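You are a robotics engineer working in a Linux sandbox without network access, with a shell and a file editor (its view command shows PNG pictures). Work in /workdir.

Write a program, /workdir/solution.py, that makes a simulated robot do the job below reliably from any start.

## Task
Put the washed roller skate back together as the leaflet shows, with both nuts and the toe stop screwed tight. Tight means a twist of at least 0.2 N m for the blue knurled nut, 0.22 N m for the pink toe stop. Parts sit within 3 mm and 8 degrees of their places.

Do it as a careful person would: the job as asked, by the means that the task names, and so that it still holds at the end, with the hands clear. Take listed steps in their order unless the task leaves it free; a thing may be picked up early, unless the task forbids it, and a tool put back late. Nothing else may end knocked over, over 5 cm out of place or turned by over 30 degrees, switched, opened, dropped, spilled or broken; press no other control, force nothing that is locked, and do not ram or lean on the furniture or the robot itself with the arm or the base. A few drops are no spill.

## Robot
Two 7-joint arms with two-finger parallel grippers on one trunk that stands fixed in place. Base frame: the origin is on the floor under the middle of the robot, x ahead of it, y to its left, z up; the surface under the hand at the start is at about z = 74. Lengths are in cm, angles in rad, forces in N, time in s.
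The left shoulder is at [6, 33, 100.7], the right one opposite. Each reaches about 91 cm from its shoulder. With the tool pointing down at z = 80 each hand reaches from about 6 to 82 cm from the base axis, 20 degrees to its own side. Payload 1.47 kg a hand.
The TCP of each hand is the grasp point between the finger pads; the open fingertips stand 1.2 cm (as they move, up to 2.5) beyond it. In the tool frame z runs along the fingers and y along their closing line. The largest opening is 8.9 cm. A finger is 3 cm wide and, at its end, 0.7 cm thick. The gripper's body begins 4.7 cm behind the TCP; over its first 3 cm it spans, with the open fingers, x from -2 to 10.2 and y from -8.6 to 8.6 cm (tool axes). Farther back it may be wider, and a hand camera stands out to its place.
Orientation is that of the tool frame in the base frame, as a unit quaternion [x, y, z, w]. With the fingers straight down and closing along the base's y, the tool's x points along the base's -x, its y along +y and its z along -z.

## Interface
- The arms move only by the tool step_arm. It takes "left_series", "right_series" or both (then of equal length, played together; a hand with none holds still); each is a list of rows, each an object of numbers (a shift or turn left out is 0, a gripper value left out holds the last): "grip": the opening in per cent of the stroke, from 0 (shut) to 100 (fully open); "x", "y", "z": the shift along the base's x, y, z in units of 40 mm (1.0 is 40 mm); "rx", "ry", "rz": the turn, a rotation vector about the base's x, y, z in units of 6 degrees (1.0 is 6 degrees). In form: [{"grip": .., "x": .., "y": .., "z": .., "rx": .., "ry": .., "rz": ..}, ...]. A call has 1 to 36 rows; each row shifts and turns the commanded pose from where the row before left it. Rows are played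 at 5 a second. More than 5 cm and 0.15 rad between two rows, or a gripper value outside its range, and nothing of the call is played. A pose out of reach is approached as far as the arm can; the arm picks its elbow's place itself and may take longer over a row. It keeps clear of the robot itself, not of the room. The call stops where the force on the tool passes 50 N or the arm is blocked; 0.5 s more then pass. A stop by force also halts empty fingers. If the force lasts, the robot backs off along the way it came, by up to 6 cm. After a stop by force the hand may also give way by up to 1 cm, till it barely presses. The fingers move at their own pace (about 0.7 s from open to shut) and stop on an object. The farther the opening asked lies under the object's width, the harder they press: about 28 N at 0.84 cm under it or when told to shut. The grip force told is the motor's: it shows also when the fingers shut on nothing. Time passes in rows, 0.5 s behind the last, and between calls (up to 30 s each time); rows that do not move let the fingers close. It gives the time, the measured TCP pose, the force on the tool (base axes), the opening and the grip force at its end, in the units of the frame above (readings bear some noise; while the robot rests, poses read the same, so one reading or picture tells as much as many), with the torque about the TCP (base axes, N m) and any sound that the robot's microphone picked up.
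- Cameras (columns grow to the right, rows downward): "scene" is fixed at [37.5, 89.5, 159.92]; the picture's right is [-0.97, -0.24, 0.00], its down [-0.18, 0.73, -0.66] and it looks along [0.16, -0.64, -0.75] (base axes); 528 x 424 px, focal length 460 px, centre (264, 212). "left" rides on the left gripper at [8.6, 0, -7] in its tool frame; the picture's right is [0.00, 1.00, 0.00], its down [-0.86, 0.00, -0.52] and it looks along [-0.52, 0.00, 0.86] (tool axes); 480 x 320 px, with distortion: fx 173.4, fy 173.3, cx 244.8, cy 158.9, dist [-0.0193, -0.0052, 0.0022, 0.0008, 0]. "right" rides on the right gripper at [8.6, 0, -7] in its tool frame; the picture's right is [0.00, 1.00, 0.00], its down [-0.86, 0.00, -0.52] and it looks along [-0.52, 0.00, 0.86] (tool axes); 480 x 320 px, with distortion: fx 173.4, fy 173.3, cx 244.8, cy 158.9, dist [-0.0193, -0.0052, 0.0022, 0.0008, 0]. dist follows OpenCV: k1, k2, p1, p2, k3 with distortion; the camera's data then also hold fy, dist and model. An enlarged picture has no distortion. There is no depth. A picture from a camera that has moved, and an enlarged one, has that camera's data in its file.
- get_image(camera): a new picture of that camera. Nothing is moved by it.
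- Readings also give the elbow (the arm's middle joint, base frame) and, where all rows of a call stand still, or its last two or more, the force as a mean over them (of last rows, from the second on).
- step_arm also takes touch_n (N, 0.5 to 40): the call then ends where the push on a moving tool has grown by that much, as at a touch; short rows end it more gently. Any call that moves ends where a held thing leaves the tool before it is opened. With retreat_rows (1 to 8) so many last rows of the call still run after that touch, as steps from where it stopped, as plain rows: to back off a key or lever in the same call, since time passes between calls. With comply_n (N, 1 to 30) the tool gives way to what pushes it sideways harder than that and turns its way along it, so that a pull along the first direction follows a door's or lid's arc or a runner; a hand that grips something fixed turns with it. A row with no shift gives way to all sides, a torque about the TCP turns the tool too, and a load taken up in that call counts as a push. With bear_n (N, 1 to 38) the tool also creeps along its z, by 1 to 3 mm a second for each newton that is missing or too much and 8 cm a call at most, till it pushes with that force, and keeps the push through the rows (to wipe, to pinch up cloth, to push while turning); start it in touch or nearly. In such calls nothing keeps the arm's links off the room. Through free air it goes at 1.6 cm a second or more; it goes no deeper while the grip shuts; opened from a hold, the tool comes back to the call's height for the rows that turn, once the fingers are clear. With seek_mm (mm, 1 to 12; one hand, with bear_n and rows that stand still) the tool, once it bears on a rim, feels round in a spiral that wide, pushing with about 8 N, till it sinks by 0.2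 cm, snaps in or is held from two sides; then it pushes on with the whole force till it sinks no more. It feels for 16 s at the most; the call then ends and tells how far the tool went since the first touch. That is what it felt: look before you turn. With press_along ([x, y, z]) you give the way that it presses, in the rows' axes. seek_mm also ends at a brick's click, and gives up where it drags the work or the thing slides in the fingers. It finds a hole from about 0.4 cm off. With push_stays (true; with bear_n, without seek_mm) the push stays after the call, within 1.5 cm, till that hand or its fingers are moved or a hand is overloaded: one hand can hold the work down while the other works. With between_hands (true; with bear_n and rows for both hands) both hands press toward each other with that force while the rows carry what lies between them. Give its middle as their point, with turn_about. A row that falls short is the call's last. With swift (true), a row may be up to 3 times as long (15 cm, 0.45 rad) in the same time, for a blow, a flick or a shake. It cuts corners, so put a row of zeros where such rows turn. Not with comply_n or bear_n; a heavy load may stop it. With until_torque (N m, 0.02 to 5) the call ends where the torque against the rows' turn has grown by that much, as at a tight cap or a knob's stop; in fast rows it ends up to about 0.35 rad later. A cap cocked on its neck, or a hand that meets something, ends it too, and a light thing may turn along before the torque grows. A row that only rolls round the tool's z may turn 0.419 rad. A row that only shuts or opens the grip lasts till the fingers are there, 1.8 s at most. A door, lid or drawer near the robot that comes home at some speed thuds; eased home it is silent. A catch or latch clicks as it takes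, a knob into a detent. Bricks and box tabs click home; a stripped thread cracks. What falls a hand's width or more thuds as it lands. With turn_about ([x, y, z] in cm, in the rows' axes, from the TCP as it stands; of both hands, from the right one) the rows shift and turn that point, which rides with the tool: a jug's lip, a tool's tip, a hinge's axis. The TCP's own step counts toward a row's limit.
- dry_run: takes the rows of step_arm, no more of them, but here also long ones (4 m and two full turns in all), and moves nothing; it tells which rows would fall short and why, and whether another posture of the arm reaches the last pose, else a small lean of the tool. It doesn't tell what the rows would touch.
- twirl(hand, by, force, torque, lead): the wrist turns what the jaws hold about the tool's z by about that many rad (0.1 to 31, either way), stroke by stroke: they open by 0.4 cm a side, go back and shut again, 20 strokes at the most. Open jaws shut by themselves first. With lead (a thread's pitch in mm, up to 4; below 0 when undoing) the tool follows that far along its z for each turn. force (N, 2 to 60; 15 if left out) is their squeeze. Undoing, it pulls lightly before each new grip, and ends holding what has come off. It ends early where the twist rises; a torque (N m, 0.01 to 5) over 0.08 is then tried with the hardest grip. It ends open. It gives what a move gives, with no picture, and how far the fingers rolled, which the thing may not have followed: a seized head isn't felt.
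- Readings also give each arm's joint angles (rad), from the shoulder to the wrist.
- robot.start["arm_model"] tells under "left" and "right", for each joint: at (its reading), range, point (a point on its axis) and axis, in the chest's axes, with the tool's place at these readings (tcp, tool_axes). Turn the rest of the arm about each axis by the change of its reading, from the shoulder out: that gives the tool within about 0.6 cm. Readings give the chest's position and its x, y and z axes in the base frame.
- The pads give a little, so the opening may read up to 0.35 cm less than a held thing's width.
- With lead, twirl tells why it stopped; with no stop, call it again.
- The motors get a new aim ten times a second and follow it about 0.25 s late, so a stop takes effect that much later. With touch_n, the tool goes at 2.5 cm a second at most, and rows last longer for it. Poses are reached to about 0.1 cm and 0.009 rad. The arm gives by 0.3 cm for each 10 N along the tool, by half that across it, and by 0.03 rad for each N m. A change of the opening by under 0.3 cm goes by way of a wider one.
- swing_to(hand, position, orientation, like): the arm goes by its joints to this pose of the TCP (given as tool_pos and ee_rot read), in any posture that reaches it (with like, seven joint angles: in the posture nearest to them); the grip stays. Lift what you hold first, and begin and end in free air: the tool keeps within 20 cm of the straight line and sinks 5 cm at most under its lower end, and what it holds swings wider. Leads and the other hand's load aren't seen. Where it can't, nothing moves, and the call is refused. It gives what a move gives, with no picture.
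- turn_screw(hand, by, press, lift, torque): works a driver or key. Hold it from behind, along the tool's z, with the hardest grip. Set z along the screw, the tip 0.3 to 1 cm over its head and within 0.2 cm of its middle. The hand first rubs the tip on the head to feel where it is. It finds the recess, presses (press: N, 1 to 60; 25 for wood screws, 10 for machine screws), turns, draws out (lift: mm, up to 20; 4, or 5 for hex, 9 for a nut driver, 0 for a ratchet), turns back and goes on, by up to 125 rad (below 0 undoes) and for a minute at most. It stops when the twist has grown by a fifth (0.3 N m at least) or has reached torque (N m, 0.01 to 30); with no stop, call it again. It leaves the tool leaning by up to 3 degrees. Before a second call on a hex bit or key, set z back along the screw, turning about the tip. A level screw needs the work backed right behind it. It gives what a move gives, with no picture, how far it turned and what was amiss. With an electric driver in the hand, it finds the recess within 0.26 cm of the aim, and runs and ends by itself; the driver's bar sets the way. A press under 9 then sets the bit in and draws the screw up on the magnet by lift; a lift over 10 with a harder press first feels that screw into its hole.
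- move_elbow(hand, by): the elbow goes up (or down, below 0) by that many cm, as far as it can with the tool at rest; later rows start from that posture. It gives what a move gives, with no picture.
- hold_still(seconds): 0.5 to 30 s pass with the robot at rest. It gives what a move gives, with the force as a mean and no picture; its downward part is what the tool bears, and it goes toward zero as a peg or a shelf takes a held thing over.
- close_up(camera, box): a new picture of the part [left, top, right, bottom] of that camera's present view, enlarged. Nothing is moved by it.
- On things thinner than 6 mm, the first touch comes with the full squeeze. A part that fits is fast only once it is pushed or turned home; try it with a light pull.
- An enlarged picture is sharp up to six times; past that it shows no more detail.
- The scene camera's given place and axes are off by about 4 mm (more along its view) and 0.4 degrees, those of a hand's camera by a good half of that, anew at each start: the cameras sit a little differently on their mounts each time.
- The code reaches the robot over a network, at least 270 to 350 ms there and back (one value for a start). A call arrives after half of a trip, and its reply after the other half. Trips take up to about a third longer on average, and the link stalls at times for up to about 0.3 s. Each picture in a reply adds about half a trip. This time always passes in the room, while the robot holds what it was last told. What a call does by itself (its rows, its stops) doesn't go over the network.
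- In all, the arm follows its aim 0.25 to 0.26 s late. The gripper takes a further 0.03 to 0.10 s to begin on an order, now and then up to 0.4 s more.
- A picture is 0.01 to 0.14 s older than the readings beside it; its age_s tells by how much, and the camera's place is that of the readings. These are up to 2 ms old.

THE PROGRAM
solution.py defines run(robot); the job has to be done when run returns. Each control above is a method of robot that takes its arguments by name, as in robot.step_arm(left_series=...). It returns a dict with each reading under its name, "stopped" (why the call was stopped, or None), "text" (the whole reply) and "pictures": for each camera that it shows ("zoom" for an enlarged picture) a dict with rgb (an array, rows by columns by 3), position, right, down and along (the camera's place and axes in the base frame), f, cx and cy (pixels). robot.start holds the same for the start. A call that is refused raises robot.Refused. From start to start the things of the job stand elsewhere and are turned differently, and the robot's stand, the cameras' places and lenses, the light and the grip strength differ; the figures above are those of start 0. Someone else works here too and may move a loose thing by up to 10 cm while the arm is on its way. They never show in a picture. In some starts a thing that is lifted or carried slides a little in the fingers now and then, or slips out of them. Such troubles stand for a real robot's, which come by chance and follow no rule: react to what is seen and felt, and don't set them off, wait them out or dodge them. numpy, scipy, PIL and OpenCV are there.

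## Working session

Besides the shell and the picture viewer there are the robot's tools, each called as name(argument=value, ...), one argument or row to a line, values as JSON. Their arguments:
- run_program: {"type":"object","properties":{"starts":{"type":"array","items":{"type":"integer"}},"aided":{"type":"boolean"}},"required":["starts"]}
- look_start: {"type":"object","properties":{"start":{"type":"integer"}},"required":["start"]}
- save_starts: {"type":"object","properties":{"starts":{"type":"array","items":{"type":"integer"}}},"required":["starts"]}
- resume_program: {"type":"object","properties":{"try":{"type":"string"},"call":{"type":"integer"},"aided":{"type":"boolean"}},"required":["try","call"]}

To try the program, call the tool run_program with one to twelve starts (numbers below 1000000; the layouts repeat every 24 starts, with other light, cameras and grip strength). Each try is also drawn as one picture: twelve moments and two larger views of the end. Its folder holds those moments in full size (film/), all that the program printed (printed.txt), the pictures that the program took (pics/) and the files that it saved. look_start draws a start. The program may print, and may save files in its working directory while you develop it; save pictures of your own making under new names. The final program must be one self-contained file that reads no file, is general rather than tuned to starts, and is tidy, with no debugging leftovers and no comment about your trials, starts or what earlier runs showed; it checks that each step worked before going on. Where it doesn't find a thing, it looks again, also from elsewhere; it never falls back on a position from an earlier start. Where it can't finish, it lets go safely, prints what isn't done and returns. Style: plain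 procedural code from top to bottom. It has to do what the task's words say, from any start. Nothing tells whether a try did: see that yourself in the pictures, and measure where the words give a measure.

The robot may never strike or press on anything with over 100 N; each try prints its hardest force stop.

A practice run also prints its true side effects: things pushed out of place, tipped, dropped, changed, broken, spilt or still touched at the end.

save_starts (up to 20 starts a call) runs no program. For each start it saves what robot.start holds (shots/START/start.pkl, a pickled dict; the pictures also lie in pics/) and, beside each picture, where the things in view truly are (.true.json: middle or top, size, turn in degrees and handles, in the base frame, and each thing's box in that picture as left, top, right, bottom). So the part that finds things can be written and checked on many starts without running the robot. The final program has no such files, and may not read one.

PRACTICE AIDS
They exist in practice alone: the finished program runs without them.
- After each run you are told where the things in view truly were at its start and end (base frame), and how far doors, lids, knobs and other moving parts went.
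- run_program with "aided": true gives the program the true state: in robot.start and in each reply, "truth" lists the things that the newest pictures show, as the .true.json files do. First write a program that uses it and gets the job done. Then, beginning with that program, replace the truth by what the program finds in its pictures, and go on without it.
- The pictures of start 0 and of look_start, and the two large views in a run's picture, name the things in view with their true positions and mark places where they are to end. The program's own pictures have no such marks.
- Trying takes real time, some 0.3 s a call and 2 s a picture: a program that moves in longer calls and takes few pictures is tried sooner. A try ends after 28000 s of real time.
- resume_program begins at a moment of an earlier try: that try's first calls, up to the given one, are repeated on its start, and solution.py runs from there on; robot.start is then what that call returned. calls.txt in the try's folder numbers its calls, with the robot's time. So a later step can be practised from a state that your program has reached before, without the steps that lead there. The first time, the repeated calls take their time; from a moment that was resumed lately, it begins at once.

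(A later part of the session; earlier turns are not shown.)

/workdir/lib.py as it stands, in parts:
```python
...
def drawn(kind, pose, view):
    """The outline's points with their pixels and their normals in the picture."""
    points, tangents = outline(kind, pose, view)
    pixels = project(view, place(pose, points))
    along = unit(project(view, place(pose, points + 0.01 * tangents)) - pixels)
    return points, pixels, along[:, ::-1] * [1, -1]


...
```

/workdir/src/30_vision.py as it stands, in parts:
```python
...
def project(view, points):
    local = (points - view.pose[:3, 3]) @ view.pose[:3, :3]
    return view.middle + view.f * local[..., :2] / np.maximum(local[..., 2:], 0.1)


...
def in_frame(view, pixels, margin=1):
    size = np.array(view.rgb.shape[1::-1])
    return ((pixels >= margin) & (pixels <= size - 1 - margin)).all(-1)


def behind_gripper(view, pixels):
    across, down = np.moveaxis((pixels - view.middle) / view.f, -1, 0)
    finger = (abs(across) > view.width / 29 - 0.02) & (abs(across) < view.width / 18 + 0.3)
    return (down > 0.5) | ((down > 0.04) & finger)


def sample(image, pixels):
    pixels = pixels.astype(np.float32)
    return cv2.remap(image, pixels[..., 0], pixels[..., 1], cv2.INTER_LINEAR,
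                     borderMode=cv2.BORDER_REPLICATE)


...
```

```bash
cd /workdir && ls && cat build.sh && wc -l src/*
```

```text
__pycache__
ba0.py
build.sh
dev.py
fit0.py
lib.py
m1.py
m2.py
m3.py
m4.py
m5.py
mont.py
pics
runs
shots
solution.py
src
start0
v
#!/bin/sh
cd /workdir; python3 - <<'P'
import glob
open('lib.py','w').write('\n\n\n'.join(open(f).read().strip('\n') for f in sorted(glob.glob('src/*.py')))+'\n')
P
  142 src/10_head.py
  229 src/20_arm.py
  219 src/30_vision.py
   13 src/90_run.py
  603 total
```

```bash
cd /workdir && cat src/10_head.py src/20_arm.py
```

```text
"""Puts the roller skate together in the leaflet's order.

Lengths are in cm and angles in rad. A pose is a 4 x 4 matrix in the base frame.
"""
from types import SimpleNamespace

import cv2
import numpy as np
from numpy.linalg import inv, norm
from scipy.spatial.transform import Rotation

HANDS = ("left", "right")
EX, EY, EZ = np.eye(3)
TABLE_Z = 74.0
BOARD_Z = 75.0
STROKE = 8.9

# Everything that is known about the present run; filled by begin().
world = SimpleNamespace()


# ---------------------------------------------------------------- geometry

def unit(v):
    return v / (norm(v, axis=-1, keepdims=True) + 1e-12)


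def wrap(angle):
    return (angle + np.pi) % (2 * np.pi) - np.pi


def shift(x=0.0, y=0.0, z=0.0):
    pose = np.eye(4)
    pose[:3, 3] = x, y, z
    return pose


def spin(rotvec):
    pose = np.eye(4)
    pose[:3, :3] = cv2.Rodrigues(np.array(rotvec, float))[0]
    return pose


def rotvec_of(pose):
    return Rotation.from_matrix(pose[..., :3, :3]).as_rotvec()


def place(pose, points):
    """Points given in the frame of a pose (or of many), in the outer frame."""
    points = np.asarray(points, float)
    if pose.ndim == 2:
        return points @ pose[:3, :3].T + pose[:3, 3]
    return points @ pose[:, :3, :3].transpose(0, 2, 1) + pose[:, None, :3, 3]


def tipped(axis):
    """The least turn that takes the vertical to this axis."""
    hinge = np.cross(EZ, axis)
    angle = np.arctan2(norm(hinge), axis[2])
    return spin(angle * (unit(hinge) if norm(hinge) > 1e-6 else EX))


def tilt_of(pose):
    return np.arccos(np.clip(pose[2, 2], -1, 1))


def heading(v):
    return np.arctan2(v[..., 1], v[..., 0])


def nudged(pose, step):
    """The pose shifted by step[:3] and turned about its origin by step[3:]."""
    out = spin(step[3:]) @ pose
    out[:3, 3] = pose[:3, 3] + step[:3]
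    return out


def circle(count):
    angles = np.arange(count) * 2 * np.pi / count
    return np.stack([np.cos(angles), np.sin(angles), 0 * angles], 1)


FINGERS_DOWN = spin(np.pi * EX)
CAMERA_MOUNT = np.array([[0, -0.8558, -0.5173, 8.56],
                         [1, 0, 0, 0],
                         [0, -0.5173, 0.8558, -7.05],
                         [0, 0, 0, 1]])


# ---------------------------------------------------------------- shapes

def lathe(side, bore=(0.0, 0.0), pose=np.eye(4), smooth=False):
    """A round piece: (radius, z) of its side from the foot up, and its bore at both ends."""
    side = np.array(side, float)
    profile = np.vstack([[bore[0], side[0, 1]], side, [bore[1], side[-1, 1]]])
    sharp = np.r_[bore[0] > 0, [not smooth] * len(side), bore[1] > 0]
    return SimpleNamespace(profile=profile, sharp=sharp, pose=pose, back=inv(pose),
                           radius=side[:, 0].max(), low=side[0, 1], high=side[-1, 1])


def bevelled(radius, low, high, bevel):
    return [(radius - bevel, low), (radius, low + bevel),
            (radius, high - bevel), (radius - bevel, high)]


def rounded(radius, low, high, lower, upper):
    arc = [(np.sin(a), np.cos(a)) for a in np.linspace(0, np.pi / 2, 5)]
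    return ([(radius - lower * (1 - s), low + lower * (1 - c)) for s, c in arc]
            + [(radius - upper * (1 - c), high - upper * (1 - s)) for s, c in arc])


# The skate's origin lies between the kingpins, level with their seats; x points to the toe.
SEAT_Z = 88.9
KINGPIN_X, SOCKET_X, STUD_X = 5.1, 8.7, 12.58
KINGPIN_TOP, SOCKET_TOP, STUD_TOP = 5.07, 0.1, 1.83

# A truck's origin is the middle of its axle (y); x points from the ring to the pivot pin.
RING_TOP = np.array([-2.32, 0, -1.46])
PIVOT_TIP = np.array([1.28, 0, -3.76])
WHEEL_Y, WHEEL_RADIUS = 5.33, 2.7

SHAPES = {
    "washer": [lathe(bevelled(1.25, -0.2, 0.2, 0.07), (0.52, 0.52))],
    "barrel": [lathe(bevelled(1.2, -0.6, 0.6, 0.1), (0.52, 0.52))],
    "cone": [lathe([(1.2, -0.55), (1.2, -0.25), (1.0, 0.55)], (0.52, 0.52))],
    "cup": [lathe([(0.65, -0.95), (0.65, 0.95)], (0.0, 0.42))],
    "stop": [lathe(rounded(1.8, -1.35, 1.35, 0.1, 0.3), (0.42, 0.0), smooth=True)],
    "nut": [lathe(bevelled(1.2, -0.3, 0.9, 0.08), (0.0, 0.42)),
            lathe([(0.75, -0.9), (0.75, -0.3)], (0.42, 0.0))],
    "truck": [lathe([(1.35, -0.6), (1.35, 0)], (0.59, 0.59), shift(*RING_TOP)),
              lathe(rounded(0.37, 0, 1.85, 0.25, 0.01), pose=shift(*PIVOT_TIP), smooth=True),
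              lathe([(0.6, -3.7), (0.75, -1.5), (0.75, 1.5), (0.6, 3.7)],
                    pose=spin(np.pi / 2 * EX), smooth=True)]
    + [lathe(rounded(WHEEL_RADIUS, 3.87, 6.79, 0.3, 0.38),
             pose=spin(s * np.pi / 2 * EX), smooth=True) for s in (-1, 1)],
    "skate": [lathe([(0.45, 0), (0.45, 3.6), (0.4, 3.62), (0.4, KINGPIN_TOP - 0.12),
                     (0.3, KINGPIN_TOP)], pose=shift(x)) for x in (KINGPIN_X, -KINGPIN_X)]
    + [lathe([(0.4, 0), (0.4, STUD_TOP - 0.12), (0.3, STUD_TOP)], pose=shift(STUD_X))]
    + [lathe([(1.3, -0.8), (1.09, SOCKET_TOP)], (0.0, 0.73), shift(x))
       for x in (SOCKET_X, -SOCKET_X)]
    + [lathe([(1.5, -0.8), (1.27, 0)], pose=shift(x)) for x in (KINGPIN_X, -KINGPIN_X, STUD_X)],
}
# ---------------------------------------------------------------- the arms' model

def arm_frames(hand, joints):
    """For rows of joint angles: the tool's poses, and a point and an axis of each joint."""
    model = world.arm[hand]
    link = np.tile(world.chest, (len(joints), 1, 1))
    points, axes = [], []
    for k in range(7):
        point, axis = model["point"][k], unit(model["axis"][k])
        points.append(link[:, :3, :3] @ point + link[:, :3, 3])
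        axes.append(link[:, :3, :3] @ axis)
        step = np.tile(np.eye(4), (len(joints), 1, 1))
        step[:, :3, :3] = Rotation.from_rotvec(
            np.outer(joints[:, k] - model["at"][k], axis)).as_matrix()
        step[:, :3, 3] = point - step[:, :3, :3] @ point
        link = link @ step
    tool = shift(*model["tcp"])
    tool[:3, :3] = model["tool_axes"].T
    return link @ tool, np.stack(points, 1), np.stack(axes, 1)


def shoulder(hand):
    return place(world.chest, world.arm[hand]["point"][0])


def mirror(hand):
    """The left arm's rolling joints count the other way round."""
    return -1.0 if hand == "left" else 1.0


def solve_arm(hand, tools, joints=None, rounds=25):
    """Joint angles for tool poses, and whether they reach them with some room to spare."""
    if joints is None:
        bearing = heading(tools[:, :3, 3] - 25 * tools[:, :3, 2] - shoulder(hand))
        yaw = np.arctan2(tools[:, 1, 0] + tools[:, 0, 1], tools[:, 0, 0] - tools[:, 1, 1])
        joints = np.tile([0.0, 0.5, 0.0, 1.6, 0.0, 1.04, 0.0], (len(tools), 1))
        joints[:, 0] = mirror(hand) * bearing
        joints[:, 6] = mirror(hand) * wrap(bearing - yaw)
    low, high = (world.arm[hand]["range"] + [0.15, -0.15]).T
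    low[3] = 0.68
    for _ in range(rounds + 1):
        joints = np.clip(joints, low, high)
        now, points, axes = arm_frames(hand, joints)
        error = np.hstack([(tools[:, :3, 3] - now[:, :3, 3]) / 30,
                           rotvec_of(tools[:, :3, :3] @ now[:, :3, :3].transpose(0, 2, 1))])
        rates = np.concatenate([np.cross(axes, now[:, None, :3, 3] - points) / 30, axes], 2)
        gram = rates.transpose(0, 2, 1) @ rates + 1e-3 * np.eye(6)
        step = (rates @ np.linalg.solve(gram, error[..., None]))[..., 0]
        joints = joints + step / np.maximum(1, abs(step).max(1, keepdims=True) / 0.3)
    return joints, norm(error, axis=1) < 0.003


def fingertip(width):
    """How far the fingertips stand beyond the TCP at this opening."""
    return 2.5 - 0.0265 * max(0.0, width - 2) ** 2


def hand_balls(width):
    """Balls (x, y, z, radius) in the tool frame that fill the gripper and its camera."""
    tip, pad = fingertip(width), width / 2
    balls = [(0, y, -7.2, 3.0) for y in (-3, 0, 3)] + [(0, y, -11, 4.6) for y in (-1, 1)]
    balls += [(0, 0, z, 4.6) for z in (-16, -21, -25)]
    balls += [(-4.5, 0, -9, 3.1), (-4.5, 0, -11, 3.1), (9.2, 0, -8.2, 2.6), (6.5, 0, -11.5, 2.0)]
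    for s in (-1, 1):
        balls += [(x, s * (pad + y), tip, 0) for x in (-1.5, 1.5) for y in (0, 0.7)]
        balls += [(x, s * (pad + 0.35), tip - z, 0.35)
                  for x in (-1.2, -0.4, 0.4, 1.2) for z in (0.35, 1.0)]
        balls += [(x, s * (pad + 0.7), tip - z, 0.8) for x in (-0.75, 0.75) for z in (2.1, 3.4)]
        balls += [(0, s * (pad + 1.1), tip - 4.8, 1.4), (0, s * (pad + 2.9), -5.5, 1.9)]
    return np.array(balls, float)


def arm_balls(hand, joints):
    """The middles of balls that fill the forearm and the wrist, and their radius."""
    _, points, axes = arm_frames(hand, joints)
    wrist, forearm, across = points[:, 5], mirror(hand) * axes[:, 4], axes[:, 5]
    middles = [wrist - d * forearm for d in range(0, 33, 4)]
    middles += [wrist + d * across for d in (-5, 5)]
    middles += [(wrist + points[:, 6]) / 2 + d * across for d in (-2, 2)]
    return np.stack(middles, 1), 4.8


def block(pose, half, round_=False):
    """An obstacle: a box, or a cylinder round z with half[0] as its radius."""
    return SimpleNamespace(pose=pose, back=inv(pose), half=np.array(half, float), round=round_)


def gaps(middles, radii, blocks):
    """For each row of balls, its least distance to the blocks and the table."""
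    least = middles[..., 2] - TABLE_Z
    for item in blocks:
        near = norm(middles - item.pose[:3, 3], axis=-1) - norm(item.half) < least
        local = abs(place(item.back, middles[near]))
        if item.round:
            local[:, 0], local[:, 1] = np.hypot(local[:, 0], local[:, 1]), 0
        local -= item.half
        distance = norm(np.maximum(local, 0), axis=1) + np.minimum(local.max(1), 0)
        least[near] = np.minimum(least[near], distance)
    return (least - radii).min(-1)


def hand_gaps(tools, balls, blocks):
    return gaps(place(tools, balls[:, :3]), balls[:, 3], blocks)


# ---------------------------------------------------------------- moving

def call(name, **arguments):
    reply = getattr(world.robot, name)(**arguments)
    world.reading.update(reply)
    return reply


def read_tool(hand):
    pose = shift(*world.reading[hand + "_tool_pos"])
    pose[:3, :3] = Rotation.from_quat(world.reading[hand + "_ee_rot"]).as_matrix()
    return pose


def tool_of(hand):
    """The tool's pose, with the reading brought in line with the hand camera's finer one."""
    return shift(*world.bias[hand]) @ read_tool(hand)


def joints_of(hand):
    return np.array(world.reading[hand + "_joint angles"])


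def width_of(hand):
    return world.reading[hand + "_gripper_width"]


def row(move=(0, 0, 0), turn=(0, 0, 0), width=None):
    values = np.r_[np.divide(move, 4), np.degrees(turn) / 6]
    out = dict(zip(("x", "y", "z", "rx", "ry", "rz"), values.tolist()))
    if width is not None:
        out["grip"] = float(np.clip(100 * width / STROKE, 0, 100))
    return out


def play(hand, rows, **options):
    """Plays rows; gives the reason if the arm stopped early."""
    for first in range(0, len(rows), 36):
        stopped = call("step_arm", **{hand + "_series": rows[first:first + 36]},
                       **options)["stopped"]
        if stopped:
            return stopped
    return None


def follow(hand, poses, width=None, **options):
    rows = [row(b[:3, 3] - a[:3, 3], rotvec_of(b @ inv(a)), width)
            for a, b in zip(poses, poses[1:])]
    return play(hand, rows, **options)


def set_grip(hand, width):
    return play(hand, [row(width=width)])


def line(start, goal, step=3.5, swing=0.0, roll=0.0):
    """Poses from start to goal, a row apart; swing and roll say which way round to turn."""
    rest = rotvec_of(goal @ inv(spin(swing * EZ) @ start @ spin(roll * EZ)))
    move = goal[:3, 3] - start[:3, 3]
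    count = max(1, int(np.ceil(norm(move) / step)))
    while True:
        poses = []
        for t in np.linspace(0, 1, count + 1):
            poses.append(spin(t * rest) @ spin(t * swing * EZ) @ start @ spin(t * roll * EZ))
            poses[-1][:3, 3] = start[:3, 3] + t * move
        poses = np.array(poses)
        largest = norm(rotvec_of(poses[1:] @ inv(poses[:-1])), axis=1).max()
        if largest < 0.145:
            return list(poses)
        count = int(count * largest / 0.14) + 1


def glide(hand, goal, step=3.5, **options):
    return follow(hand, line(tool_of(hand), goal, step), **options)


def overhead(hand, tool, height):
    """The pose lifted to this height, and drawn in as far as the arm's reach demands."""
    lifted = shift(z=max(0.0, height - tool[2, 3])) @ tool
    for _ in range(30):
        to_wrist = lifted[:3, 3] - 24.7 * lifted[:3, 2] - shoulder(hand)
        along = to_wrist @ lifted[:3, 2]
        if np.hypot(along, np.sqrt(to_wrist @ to_wrist - along ** 2) - 7.6) < 63.3:
            break
        lifted[:2, 3] -= 0.5 * unit(to_wrist[:2])
    return lifted


def foresee(hand, poses):
    """The joint angles that the arm will take along these poses, and whether it gets through."""
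    joints, track, through = joints_of(hand)[None], [], True
    for pose in poses:
        joints, reached = solve_arm(hand, pose[None], joints, 3)
        track.append(joints[0])
        through = through and (reached[0] or len(track) < 3)
    return np.array(track), through


def travel(hand, goal, width=None, blocks=None):
    """Moves through free air, straight if that is clear and else over the skate."""
    blocks = obstacles() if blocks is None else blocks
    start, joints = tool_of(hand), joints_of(hand)
    posture = solve_arm(hand, goal[None])[0][0]
    bearings = [heading(p[:3, 3] - 25 * p[:3, 2] - shoulder(hand)) for p in (start, goal)]
    turns = dict(swing=bearings[1] - bearings[0], roll=mirror(hand) * (posture[6] - joints[6]))
    balls = np.vstack([hand_balls(max(width_of(hand), width or 0)), world.load[hand]])
    height = SEAT_Z + 9 + max(3.0, (balls[:, 2] + balls[:, 3]).max())
    up, over = overhead(hand, start, height), overhead(hand, goal, height)
    best = None
    for first, last in ((start, goal), (start, over), (up, goal), (up, over)):
        poses = line(first, last, **turns)
        if norm(first - start) > 1e-6:
            poses = line(start, first)[:-1] + poses
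        if norm(last - goal) > 1e-6:
            poses = poses + line(last, goal)[1:]
        track, through = foresee(hand, poses)
        room = np.minimum(hand_gaps(np.array(poses), balls, blocks),
                          gaps(*arm_balls(hand, track), blocks))
        merit = room.min() - min(2.0, room[0], room[-1]) - (0 if through else 1.5)
        if best is None or merit > best[0]:
            best = merit, poses
        if merit > -0.05:
            break
    return follow(hand, best[1], width)
```

```bash
cd /workdir && cat src/30_vision.py src/90_run.py solution.py
```

```text
# ---------------------------------------------------------------- pictures

def picture(hand, box):
    """An enlarged picture from a hand's camera, with the tool's pose that it tells."""
    data = call("close_up", camera=hand, box=[int(round(v)) for v in box])["pictures"]["zoom"]
    told = shift(*data["position"])
    told[:3, :3] = np.stack([data["right"], data["down"], data["along"]], 1)
    tool = told @ inv(CAMERA_MOUNT)
    tool[:3, :3] = spin(rotvec_of(tool))[:3, :3]
    world.bias[hand] = tool[:3, 3] - read_tool(hand)[:3, 3]
    return SimpleNamespace(rgb=cv2.GaussianBlur(data["rgb"].astype(np.float32), (0, 0), 0.8),
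                           f=data["f"], middle=np.array([data["cx"], data["cy"]]) - 0.5,
                           hand=hand, tool=tool, pose=tool @ world.mount[hand],
                           width=width_of(hand))


def look(hand, point, radius):
    """A close-up that shows this much round a point."""
    lens = world.robot.start["pictures"][hand]
    size = np.array(lens["rgb"].shape[1::-1], float)
    local = place(inv(tool_of(hand) @ world.mount[hand]), point)
    depth = max(local[2], 1.0)
    half = np.clip(radius * lens["f"] * norm(local) / depth ** 2, size[1] / 12, size[1] / 2)
    half = half * size / size[1]
    middle = np.clip([lens["cx"], lens["cy"]] + lens["f"] * local[:2] / depth, half, size - half)
    return picture(hand, np.r_[middle - half, middle + half])


def look_round(hand):
    """The camera's whole view, as four enlarged pictures."""
    return [picture(hand, (left, top, left + 249, top + 166))
            for top in (0, 85) for left in (0, 231)]


def project(view, points):
    local = (points - view.pose[:3, 3]) @ view.pose[:3, :3]
    return view.middle + view.f * local[..., :2] / np.maximum(local[..., 2:], 0.1)


def on_level(view, pixel, z):
    """Where the ray through a pixel meets this height."""
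    ray = view.pose[:3, :3] @ np.r_[(pixel - view.middle) / view.f, 1]
    return view.pose[:3, 3] + ray * (z - view.pose[2, 3]) / min(ray[2], -1e-3)


def in_frame(view, pixels, margin=1):
    size = np.array(view.rgb.shape[1::-1])
    return ((pixels >= margin) & (pixels <= size - 1 - margin)).all(-1)


def behind_gripper(view, pixels):
    across, down = np.moveaxis((pixels - view.middle) / view.f, -1, 0)
    finger = (abs(across) > view.width / 29 - 0.02) & (abs(across) < view.width / 18 + 0.3)
    return (down > 0.5) | ((down > 0.04) & finger)


def sample(image, pixels):
    pixels = pixels.astype(np.float32)
    return cv2.remap(image, pixels[..., 0], pixels[..., 1], cv2.INTER_LINEAR,
                     borderMode=cv2.BORDER_REPLICATE)


# ---------------------------------------------------------------- fitting shapes to edges

def piece_outline(piece, eye):
    """Points and tangents of a round piece's edges as seen from eye, all in its own frame."""
    ring = circle(int(20 + 22 * piece.radius))
    profile = piece.profile
    points = profile[:, None, :1] * ring + profile[:, None, 1:] * EZ
    run = np.diff(profile, axis=0)
    normals = run[:, None, 1:] * ring - run[:, None, :1] * EZ
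    facing = np.pad(((eye - points[:-1]) * normals).sum(2) > 0, ((1, 1), (0, 0)))
    seen = np.where(piece.sharp[:, None], facing[:-1] | facing[1:], facing[:-1] != facing[1:])
    seen &= profile[:, :1] > 0
    found = [points[seen]]
    tangents = [np.broadcast_to(ring[:, [1, 0, 2]] * [-1, 1, 0], points.shape)[seen]]
    for (radius, z), (wider, higher) in zip(profile, run):
        if higher < 0.25:
            continue
        cosine = (radius + wider / higher * (eye[2] - z)) / (np.hypot(*eye[:2]) + 1e-9)
        for side in (-1, 1) if abs(cosine) < 1 else ():
            angle = heading(eye) + side * np.arccos(cosine)
            out = np.array([np.cos(angle), np.sin(angle), 0])
            along = wider * out + higher * EZ
            count = 1 + int(higher * np.hypot(*unit(eye)[:2]) / 0.2)
            found.append(radius * out + z * EZ + np.outer((np.arange(count) + 0.5) / count, along))
            tangents.append(np.tile(unit(along), (count, 1)))
    return np.vstack(found), np.vstack(tangents)


def hidden_by(piece, points, eye):
    """Which points the piece's cylinder hides from eye, all in its own frame."""
    rays = unit(eye - points)
    ends = (np.array([[piece.low + 0.04], [piece.high - 0.04]]) - points[:, 2]) / (rays[:, 2] + 1e-9)
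    enter, leave = np.maximum(ends.min(0), 0), ends.max(0)
    nearest = -(points[:, :2] * rays[:, :2]).sum(1) / ((rays[:, :2] ** 2).sum(1) + 1e-9)
    closest = points[:, :2] + np.clip(nearest, enter, leave)[:, None] * rays[:, :2]
    return (leave > enter) & (norm(closest, axis=1) < piece.radius - 0.04)


def outline(kind, pose, view):
    """Points and tangents of the shape's visible edges, in the shape's frame."""
    eye = place(inv(pose), view.pose[:3, 3])
    found, tangents = [], []
    for piece in SHAPES[kind]:
        points, along = piece_outline(piece, place(piece.back, eye))
        points, along = place(piece.pose, points), along @ piece.pose[:3, :3].T
        seen = np.ones(len(points), bool)
        for other in SHAPES[kind]:
            if other is not piece:
                seen &= ~hidden_by(other, place(other.back, points), place(other.back, eye))
        found.append(points[seen])
        tangents.append(along[seen])
    return np.vstack(found), np.vstack(tangents)


def drawn(kind, pose, view):
    """The outline's points with their pixels and their normals in the picture."""
    points, tangents = outline(kind, pose, view)
    pixels = project(view, place(pose, points))
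    along = unit(project(view, place(pose, points + 0.01 * tangents)) - pixels)
    return points, pixels, along[:, ::-1] * [1, -1]


def nearest_edges(view, pixels, normals, reach):
    """How far along each normal the picture has an edge, and how clear it is (0 to 1)."""
    steps = np.arange(-reach - 1.5, reach + 1.51, 0.5)
    strip = pixels[:, None] + steps[:, None] * normals[:, None]
    aside = normals[:, None, ::-1] * [1, -1]
    one, other = sample(view.rgb, strip + aside), sample(view.rgb, strip - aside)
    colours = (one + other) / 2
    slope = norm(colours[:, 4:] - colours[:, :-4], axis=2) / 2
    askew = norm(one - other, axis=2)[:, 3:-3] / 2
    before, peak, after = slope[:, :-2], slope[:, 1:-1], slope[:, 2:]
    contrast = np.maximum(peak - 1.5 * askew, 0) / (1.2 + 0.022 * colours[:, 3:-3].mean(2))
    merit = (peak > before) * (peak >= after) * np.sqrt(contrast)
    best = (merit * np.exp(-(steps[3:-3] / reach) ** 2)).argmax(1)
    at = np.arange(len(best)), best
    fine = 0.25 * (before[at] - after[at]) / (before[at] - 2 * peak[at] + after[at] - 1e-6)
    clear = np.clip(merit[at] ** 2 - 0.2, 0, 1) * in_frame(view, pixels, 3)
    return steps[3:-3][best] + np.clip(fine, -0.25, 0.25), clear


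def support(kind, pose, views):
    """The share of the shape's outline that lies on edges of the pictures."""
    hits = []
    for view in views:
        _, pixels, normals = drawn(kind, pose, view)
        slack = 0.7 + 0.02 * view.f / norm(view.pose[:3, 3] - pose[:3, 3])
        off, clear = nearest_edges(view, pixels, normals, 2 * slack)
        hits.append((clear * np.exp(-0.5 * (off / slack) ** 2))[in_frame(view, pixels, 3)])
    hits = np.concatenate(hits)
    return hits.sum() / max(len(hits), 30)


def adjust(kind, scene, count, reaches):
    """Draws an outline onto the edges; scene(values) gives the pose and views for count values."""
    values = np.zeros(count)
    for reach in reaches:
        pose, views = scene(values)
        matches = []
        for view in views:
            points, pixels, normals = drawn(kind, pose, view)
            off, clear = nearest_edges(view, pixels, normals, reach)
            matches.append((points, normals, (pixels * normals).sum(1) + off, clear))

        def misses(trial):
            pose, views = scene(trial)
            return np.concatenate([(project(view, place(pose, points)) * normals).sum(1) - goal
                                   for view, (points, normals, goal, _) in zip(views, matches)])

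        miss = misses(values)
        rates = np.stack([(misses(values + 1e-3 * e) - miss) / 1e-3 for e in np.eye(count)], 1)
        clear = np.concatenate([match[3] for match in matches])
        step = np.zeros(count)
        for spread in (reach, reach / 2, reach / 4, reach / 4):
            weighted = rates.T * clear / (1 + ((miss + rates @ step) / spread) ** 2)
            step = -np.linalg.solve(weighted @ rates + 30 * np.eye(count), weighted @ miss)
        values += step
    return values


def refine(kind, pose, views, freedoms, reach=5.0):
    """The nearby pose that suits the edges best; freedoms has a row for each way it may move."""
    values = adjust(kind, lambda v: (nudged(pose, v @ freedoms), views), len(freedoms),
                    np.geomspace(max(reach, 2.5), 2.5, 4))
    return nudged(pose, values @ freedoms)


def edge_maps(view, blur):
    """For eight directions, a blurred map of the edges that run across each."""
    gx, gy = (cv2.Sobel(view.rgb, cv2.CV_32F, *order) / 8 for order in ((1, 0), (0, 1)))
    xx, xy, yy = (gx * gx).sum(2), (gx * gy).sum(2), (gy * gy).sum(2)
    slopes = [np.sqrt(abs(c * c * xx + 2 * c * s * xy + s * s * yy))
              for c, s, _ in circle(16)[:8].astype(np.float32)]
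    scale = 1 / (2.4 + 0.044 * view.rgb.mean(2))
    maps = [np.clip((slopes[k] - 1.5 * slopes[k - 4]) * scale - 0.1, 0, 1) for k in range(8)]
    maps = np.array([cv2.GaussianBlur(m, (0, 0), blur) for m in maps])
    maps[:, [0, -1]] = maps[:, :, [0, -1]] = 0
    return maps


def slide(kind, poses, view, span):
    """Slides each pose across the view, by up to span, onto the edges; the best come first."""
    scale = view.f / place(inv(view.pose), poses[0][:3, 3])[2]
    pace = max(1.5, scale * max(0.05, span / 12))
    maps = edge_maps(view, 0.6 * pace)
    reach = np.arange(-np.ceil(span * scale / pace), np.ceil(span * scale / pace) + 1) * pace
    moves = np.stack(np.meshgrid(reach, reach), -1).reshape(-1, 2)
    ranked = []
    for pose in poses:
        _, pixels, normals = drawn(kind, pose, view)
        way = np.round(heading(normals) * 8 / np.pi).astype(int) % 8
        at = np.clip(pixels + moves[:, None] + 0.5, 0, np.array(maps.shape[:0:-1]) - 1).astype(int)
        merit = maps[way, at[..., 1], at[..., 0]].mean(1)
        moved = pose.copy()
        moved[:3, 3] = on_level(view, project(view, pose[:3, 3]) + moves[merit.argmax()], pose[2, 3])
        ranked.append((merit.max(), moved))
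    return [pose for _, pose in sorted(ranked, key=lambda entry: -entry[0])]
def obstacles(): return []


def begin(robot):
    start = robot.start
    world.robot, world.reading = robot, dict(start)
    world.chest = shift(*start["chest position"])
    world.chest[:3, :3] = np.array(start["chest axes"]).T
    world.arm = {hand: {key: np.array(value) for key, value in start["arm_model"][hand].items()}
                 for hand in HANDS}
    world.bias = {hand: np.zeros(3) for hand in HANDS}
    world.mount = {hand: CAMERA_MOUNT for hand in HANDS}
    world.load = {hand: np.zeros((0, 4)) for hand in HANDS}
import sys,pickle,time; sys.path.insert(0,'/workdir')
from lib import *
def station(x,y,z=120,yaw=0):
    return shift(x,y,z)@spin(yaw*EZ)@spin(-0.54*EY)@FINGERS_DOWN@shift(*-CAMERA_MOUNT[:3,3])
def run(robot):
    begin(robot); V=[]
    for hand,s in (('left',1),('right',-1)):
        for x,y in ((45,25*s+5),(72,20*s+3)):
            t=time.time(); print(travel(hand,station(x,y),0),joints_of(hand),time.time()-t)
            V+=look_round(hand)
        travel(hand,shift(25,55*s,112)@spin(.8*s*EZ)@FINGERS_DOWN)
    for v in V: v.rgb=v.rgb.astype(np.float16)
    pickle.dump((V,robot.start['truth']),open('views.pkl','wb'))
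```

View /workdir/start0/pics/000_scene.png

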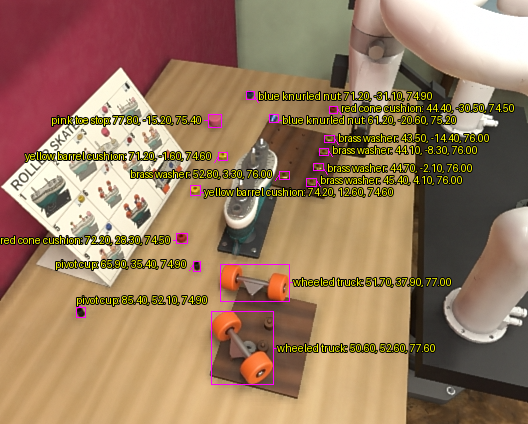

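```bash
cd /workdir && cat > dbg.py <<'E'
import sys,pickle,time,json; sys.path.insert(0,'/workdir')
from lib import *
import lib
np.set_printoptions(precision=2,suppress=True,linewidth=160)
def u8(v): return np.ascontiguousarray(np.clip(v.rgb if hasattr(v,'rgb') else v,0,255).astype(np.uint8))
def save(name,ims,ncols=None,scale=1):
    if not isinstance(ims,list): ims=[ims]
    ims=[u8(i) for i in ims]; ims=[np.dstack([i]*3) if i.ndim==2 else i for i in ims]
    ncols=ncols or len(ims)
    h=max(i.shape[0] for i in ims); w=max(i.shape[1] for i in ims)
    R=(len(ims)+ncols-1)//ncols
    out=np.zeros((R*h,ncols*w,3),np.uint8)
    for k,i in enumerate(ims): out[k//ncols*h:k//ncols*h+i.shape[0],k%ncols*w:k%ncols*w+i.shape[1]]=i
    if scale!=1: out=cv2.resize(out,None,fx=scale,fy=scale,interpolation=cv2.INTER_AREA if scale<1 else cv2.INTER_CUBIC)
    cv2.imwrite(name if '/' in name else '/workdir/v/'+name,out[...,::-1])
def over(view,items,img=None,col=(0,255,0)):
    img=u8(view) if img is None else img
    for kind,pose in items:
        _,px,_=drawn(kind,pose,view)
        for p in px:
            x,y=np.round(p).astype(int)
            if 0<=x<img.shape[1] and 0<=y<img.shape[0]: img[y,x]=col
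    return img
def text(img,s,at=(4,14),col=(255,255,0),sc=.45):
    cv2.putText(img,s,(int(at[0]),int(at[1])),0,sc,(0,0,0),3); cv2.putText(img,s,(int(at[0]),int(at[1])),0,sc,col,1); return img
def f32(V):
    for v in V: v.rgb=v.rgb.astype(np.float32)
    return V
E
python3 - <<'E'
from dbg import *
V,T=pickle.load(open('runs/010_start0/views.pkl','rb'))
print(V[0].rgb.shape,V[0].f)
order=[0,1,4,5,2,3,6,7,8,9,12,13,10,11,14,15]
save('a.png',[V[i] for i in order],4,0.7)
for t in T: print(t)
E
```

```text
(320, 480, 3) 269.0
{'name': 'brass washer', 'centre': [45.4, 4.1, 76.0], 'size': [2.6, 2.5, 0.4], 'yaw': -96.0, 'tilt': 0, 'foot_top_z': [75.8, 76.2]}
{'name': 'brass washer', 'centre': [44.7, -2.1, 76.0], 'size': [2.6, 2.5, 0.4], 'yaw': -96.0, 'tilt': 0, 'foot_top_z': [75.8, 76.2]}
{'name': 'brass washer', 'centre': [44.1, -8.3, 76.0], 'size': [2.6, 2.5, 0.4], 'yaw': -96.0, 'tilt': 0, 'foot_top_z': [75.8, 76.2]}
{'name': 'brass washer', 'centre': [43.5, -14.4, 76.0], 'size': [2.6, 2.5, 0.4], 'yaw': -96.0, 'tilt': 0, 'foot_top_z': [75.8, 76.2]}
{'name': 'brass washer', 'centre': [52.8, 3.3, 76.0], 'size': [2.6, 2.5, 0.4], 'yaw': -96.0, 'tilt': 0, 'foot_top_z': [75.8, 76.2]}
{'name': 'pivot cup', 'centre': [85.4, 52.1, 74.9], 'size': [1.4, 1.3, 1.9], 'yaw': -104.0, 'tilt': 0, 'foot_top_z': [74.0, 75.9]}
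{'name': 'yellow barrel cushion', 'centre': [74.2, 12.6, 74.6], 'size': [2.5, 2.4, 1.2], 'yaw': -125.0, 'tilt': 0, 'foot_top_z': [74.0, 75.2]}
{'name': 'red cone cushion', 'centre': [44.4, -30.5, 74.5], 'size': [2.5, 2.4, 1.1], 'yaw': 171.0, 'tilt': 0, 'foot_top_z': [74.0, 75.1]}
{'name': 'wheeled truck', 'centre': [50.6, 52.6, 77.6], 'size': [6.4, 13.6, 6.4], 'yaw': 47.0, 'tilt': 19, 'foot_top_z': [73.1, 82.0]}
{'name': 'pivot cup', 'centre': [65.9, 35.4, 74.9], 'size': [1.4, 1.3, 1.9], 'yaw': -145.0, 'tilt': 0, 'foot_top_z': [74.0, 75.9]}
{'name': 'yellow barrel cushion', 'centre': [71.2, -1.6, 74.6], 'size': [2.5, 2.4, 1.2], 'yaw': -52.0, 'tilt': 0, 'foot_top_z': [74.0, 75.2]}
{'name': 'red cone cushion', 'centre': [72.2, 28.3, 74.5], 'size': [2.5, 2.4, 1.1], 'yaw': 139.0, 'tilt': 0, 'foot_top_z': [74.0, 75.1]}
{'name': 'wheeled truck', 'centre': [51.7, 37.9, 77.0], 'size': [6.4, 13.6, 6.4], 'yaw': 80.0, 'tilt': 31, 'foot_top_z': [71.7, 82.3]}
{'name': 'blue knurled nut', 'centre': [71.2, -31.1, 74.9], 'size': [2.5, 2.4, 1.8], 'yaw': -73.0, 'tilt': 0, 'foot_top_z': [74.0, 75.8]}
{'name': 'blue knurled nut', 'centre': [61.2, -20.6, 75.2], 'size': [2.5, 2.4, 1.8], 'yaw': 141.0, 'tilt': 53, 'foot_top_z': [73.3, 77.1]}
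{'name': 'pink toe stop', 'centre': [77.8, -15.2, 75.4], 'size': [3.8, 3.6, 2.7], 'yaw': -79.0, 'tilt': 0, 'foot_top_z': [74.0, 76.7]}
```

View /workdir/v/a.png

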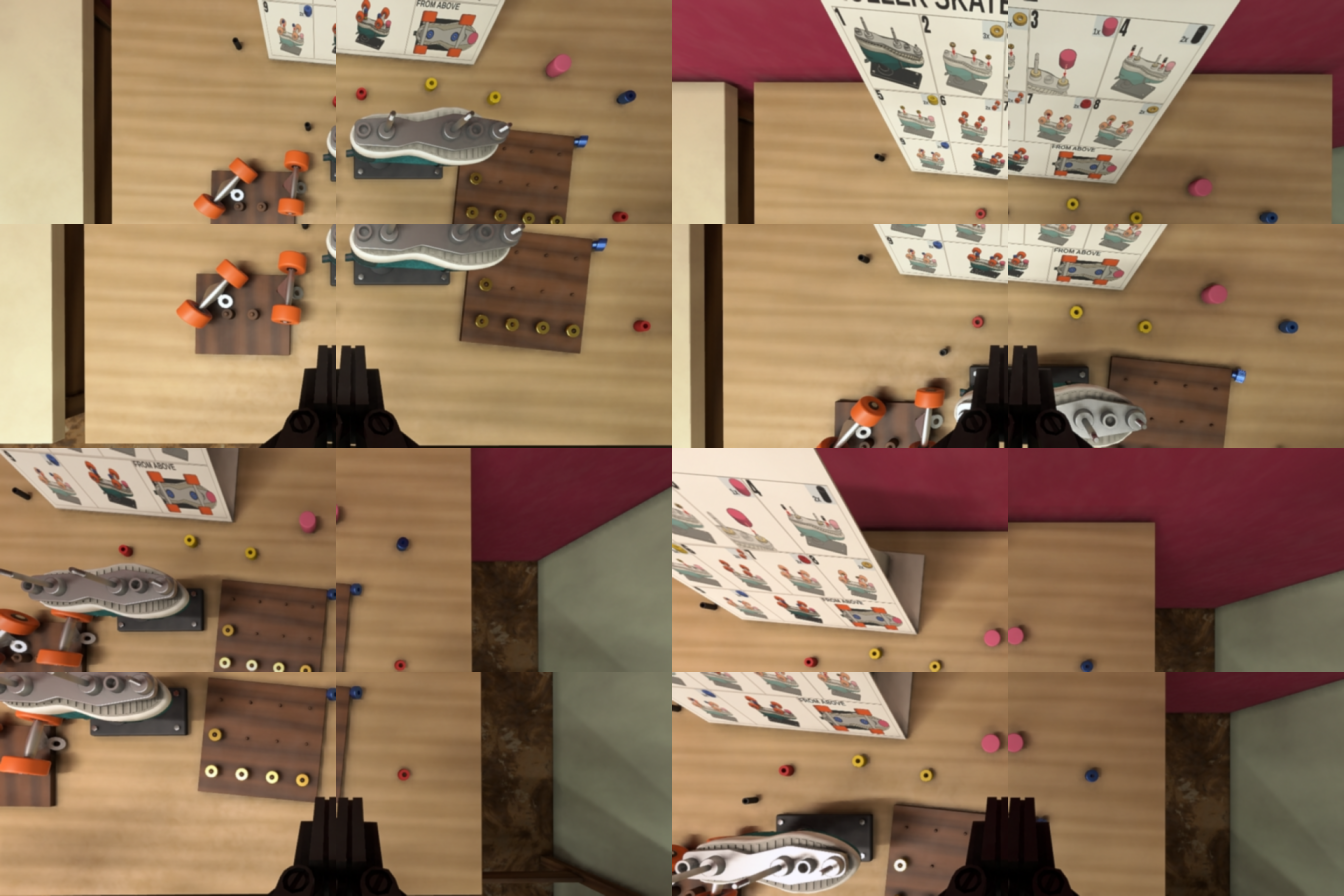

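```bash
cd /workdir && cat > t1.py <<'E'
from dbg import *
MAP_STEP=0.2
MAP=np.stack(np.meshgrid(np.arange(112,20,-MAP_STEP),np.arange(85,-85,-MAP_STEP),indexing='ij'),-1)
def plan_view(views,z):
    points=np.dstack([MAP,np.full(MAP.shape[:2],z)])
    out=np.zeros(points.shape,np.float32)
    for view in views:
        px=project(view,points)
        seen=in_frame(view,px)&~behind_gripper(view,px)
        out[seen]=sample(view.rgb,px)[seen]
    return out
if __name__=='__main__':
  ims=[]
  for s in (6,10,21):
    V,T=pickle.load(open(f'runs/010_start{s}/views.pkl','rb')); f32(V)
    for k in (0,1,2,3):
        m=plan_view(V[4*k:4*k+4],74)
        sel=(m.sum(2)>0)&(abs(MAP[...,0]-57)<27)&(abs(MAP[...,1])<45)
        med=np.median(m[sel],0); print(s,k,med)
        if k%2==0: ims.append(m*(np.array([185,150,105])/med))
  save('a.png',ims,2,0.85)
E
python3 t1.py
```

```text
6 0 [143.47 109.13  72.76]
6 1 [121.19  91.94  63.38]
6 2 [141.3  110.44  78.1 ]
6 3 [138.38 104.56  75.05]
10 0 [122.19  97.79  71.98]
10 1 [104.01  83.91  62.28]
10 2 [135.85 101.24  74.6 ]
10 3 [132.56  99.64  73.37]
21 0 [133.96 106.89  72.84]
21 1 [124.15  97.11  65.19]
21 2 [148.45 110.11  71.95]
21 3 [149.8  111.8   74.49]
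```

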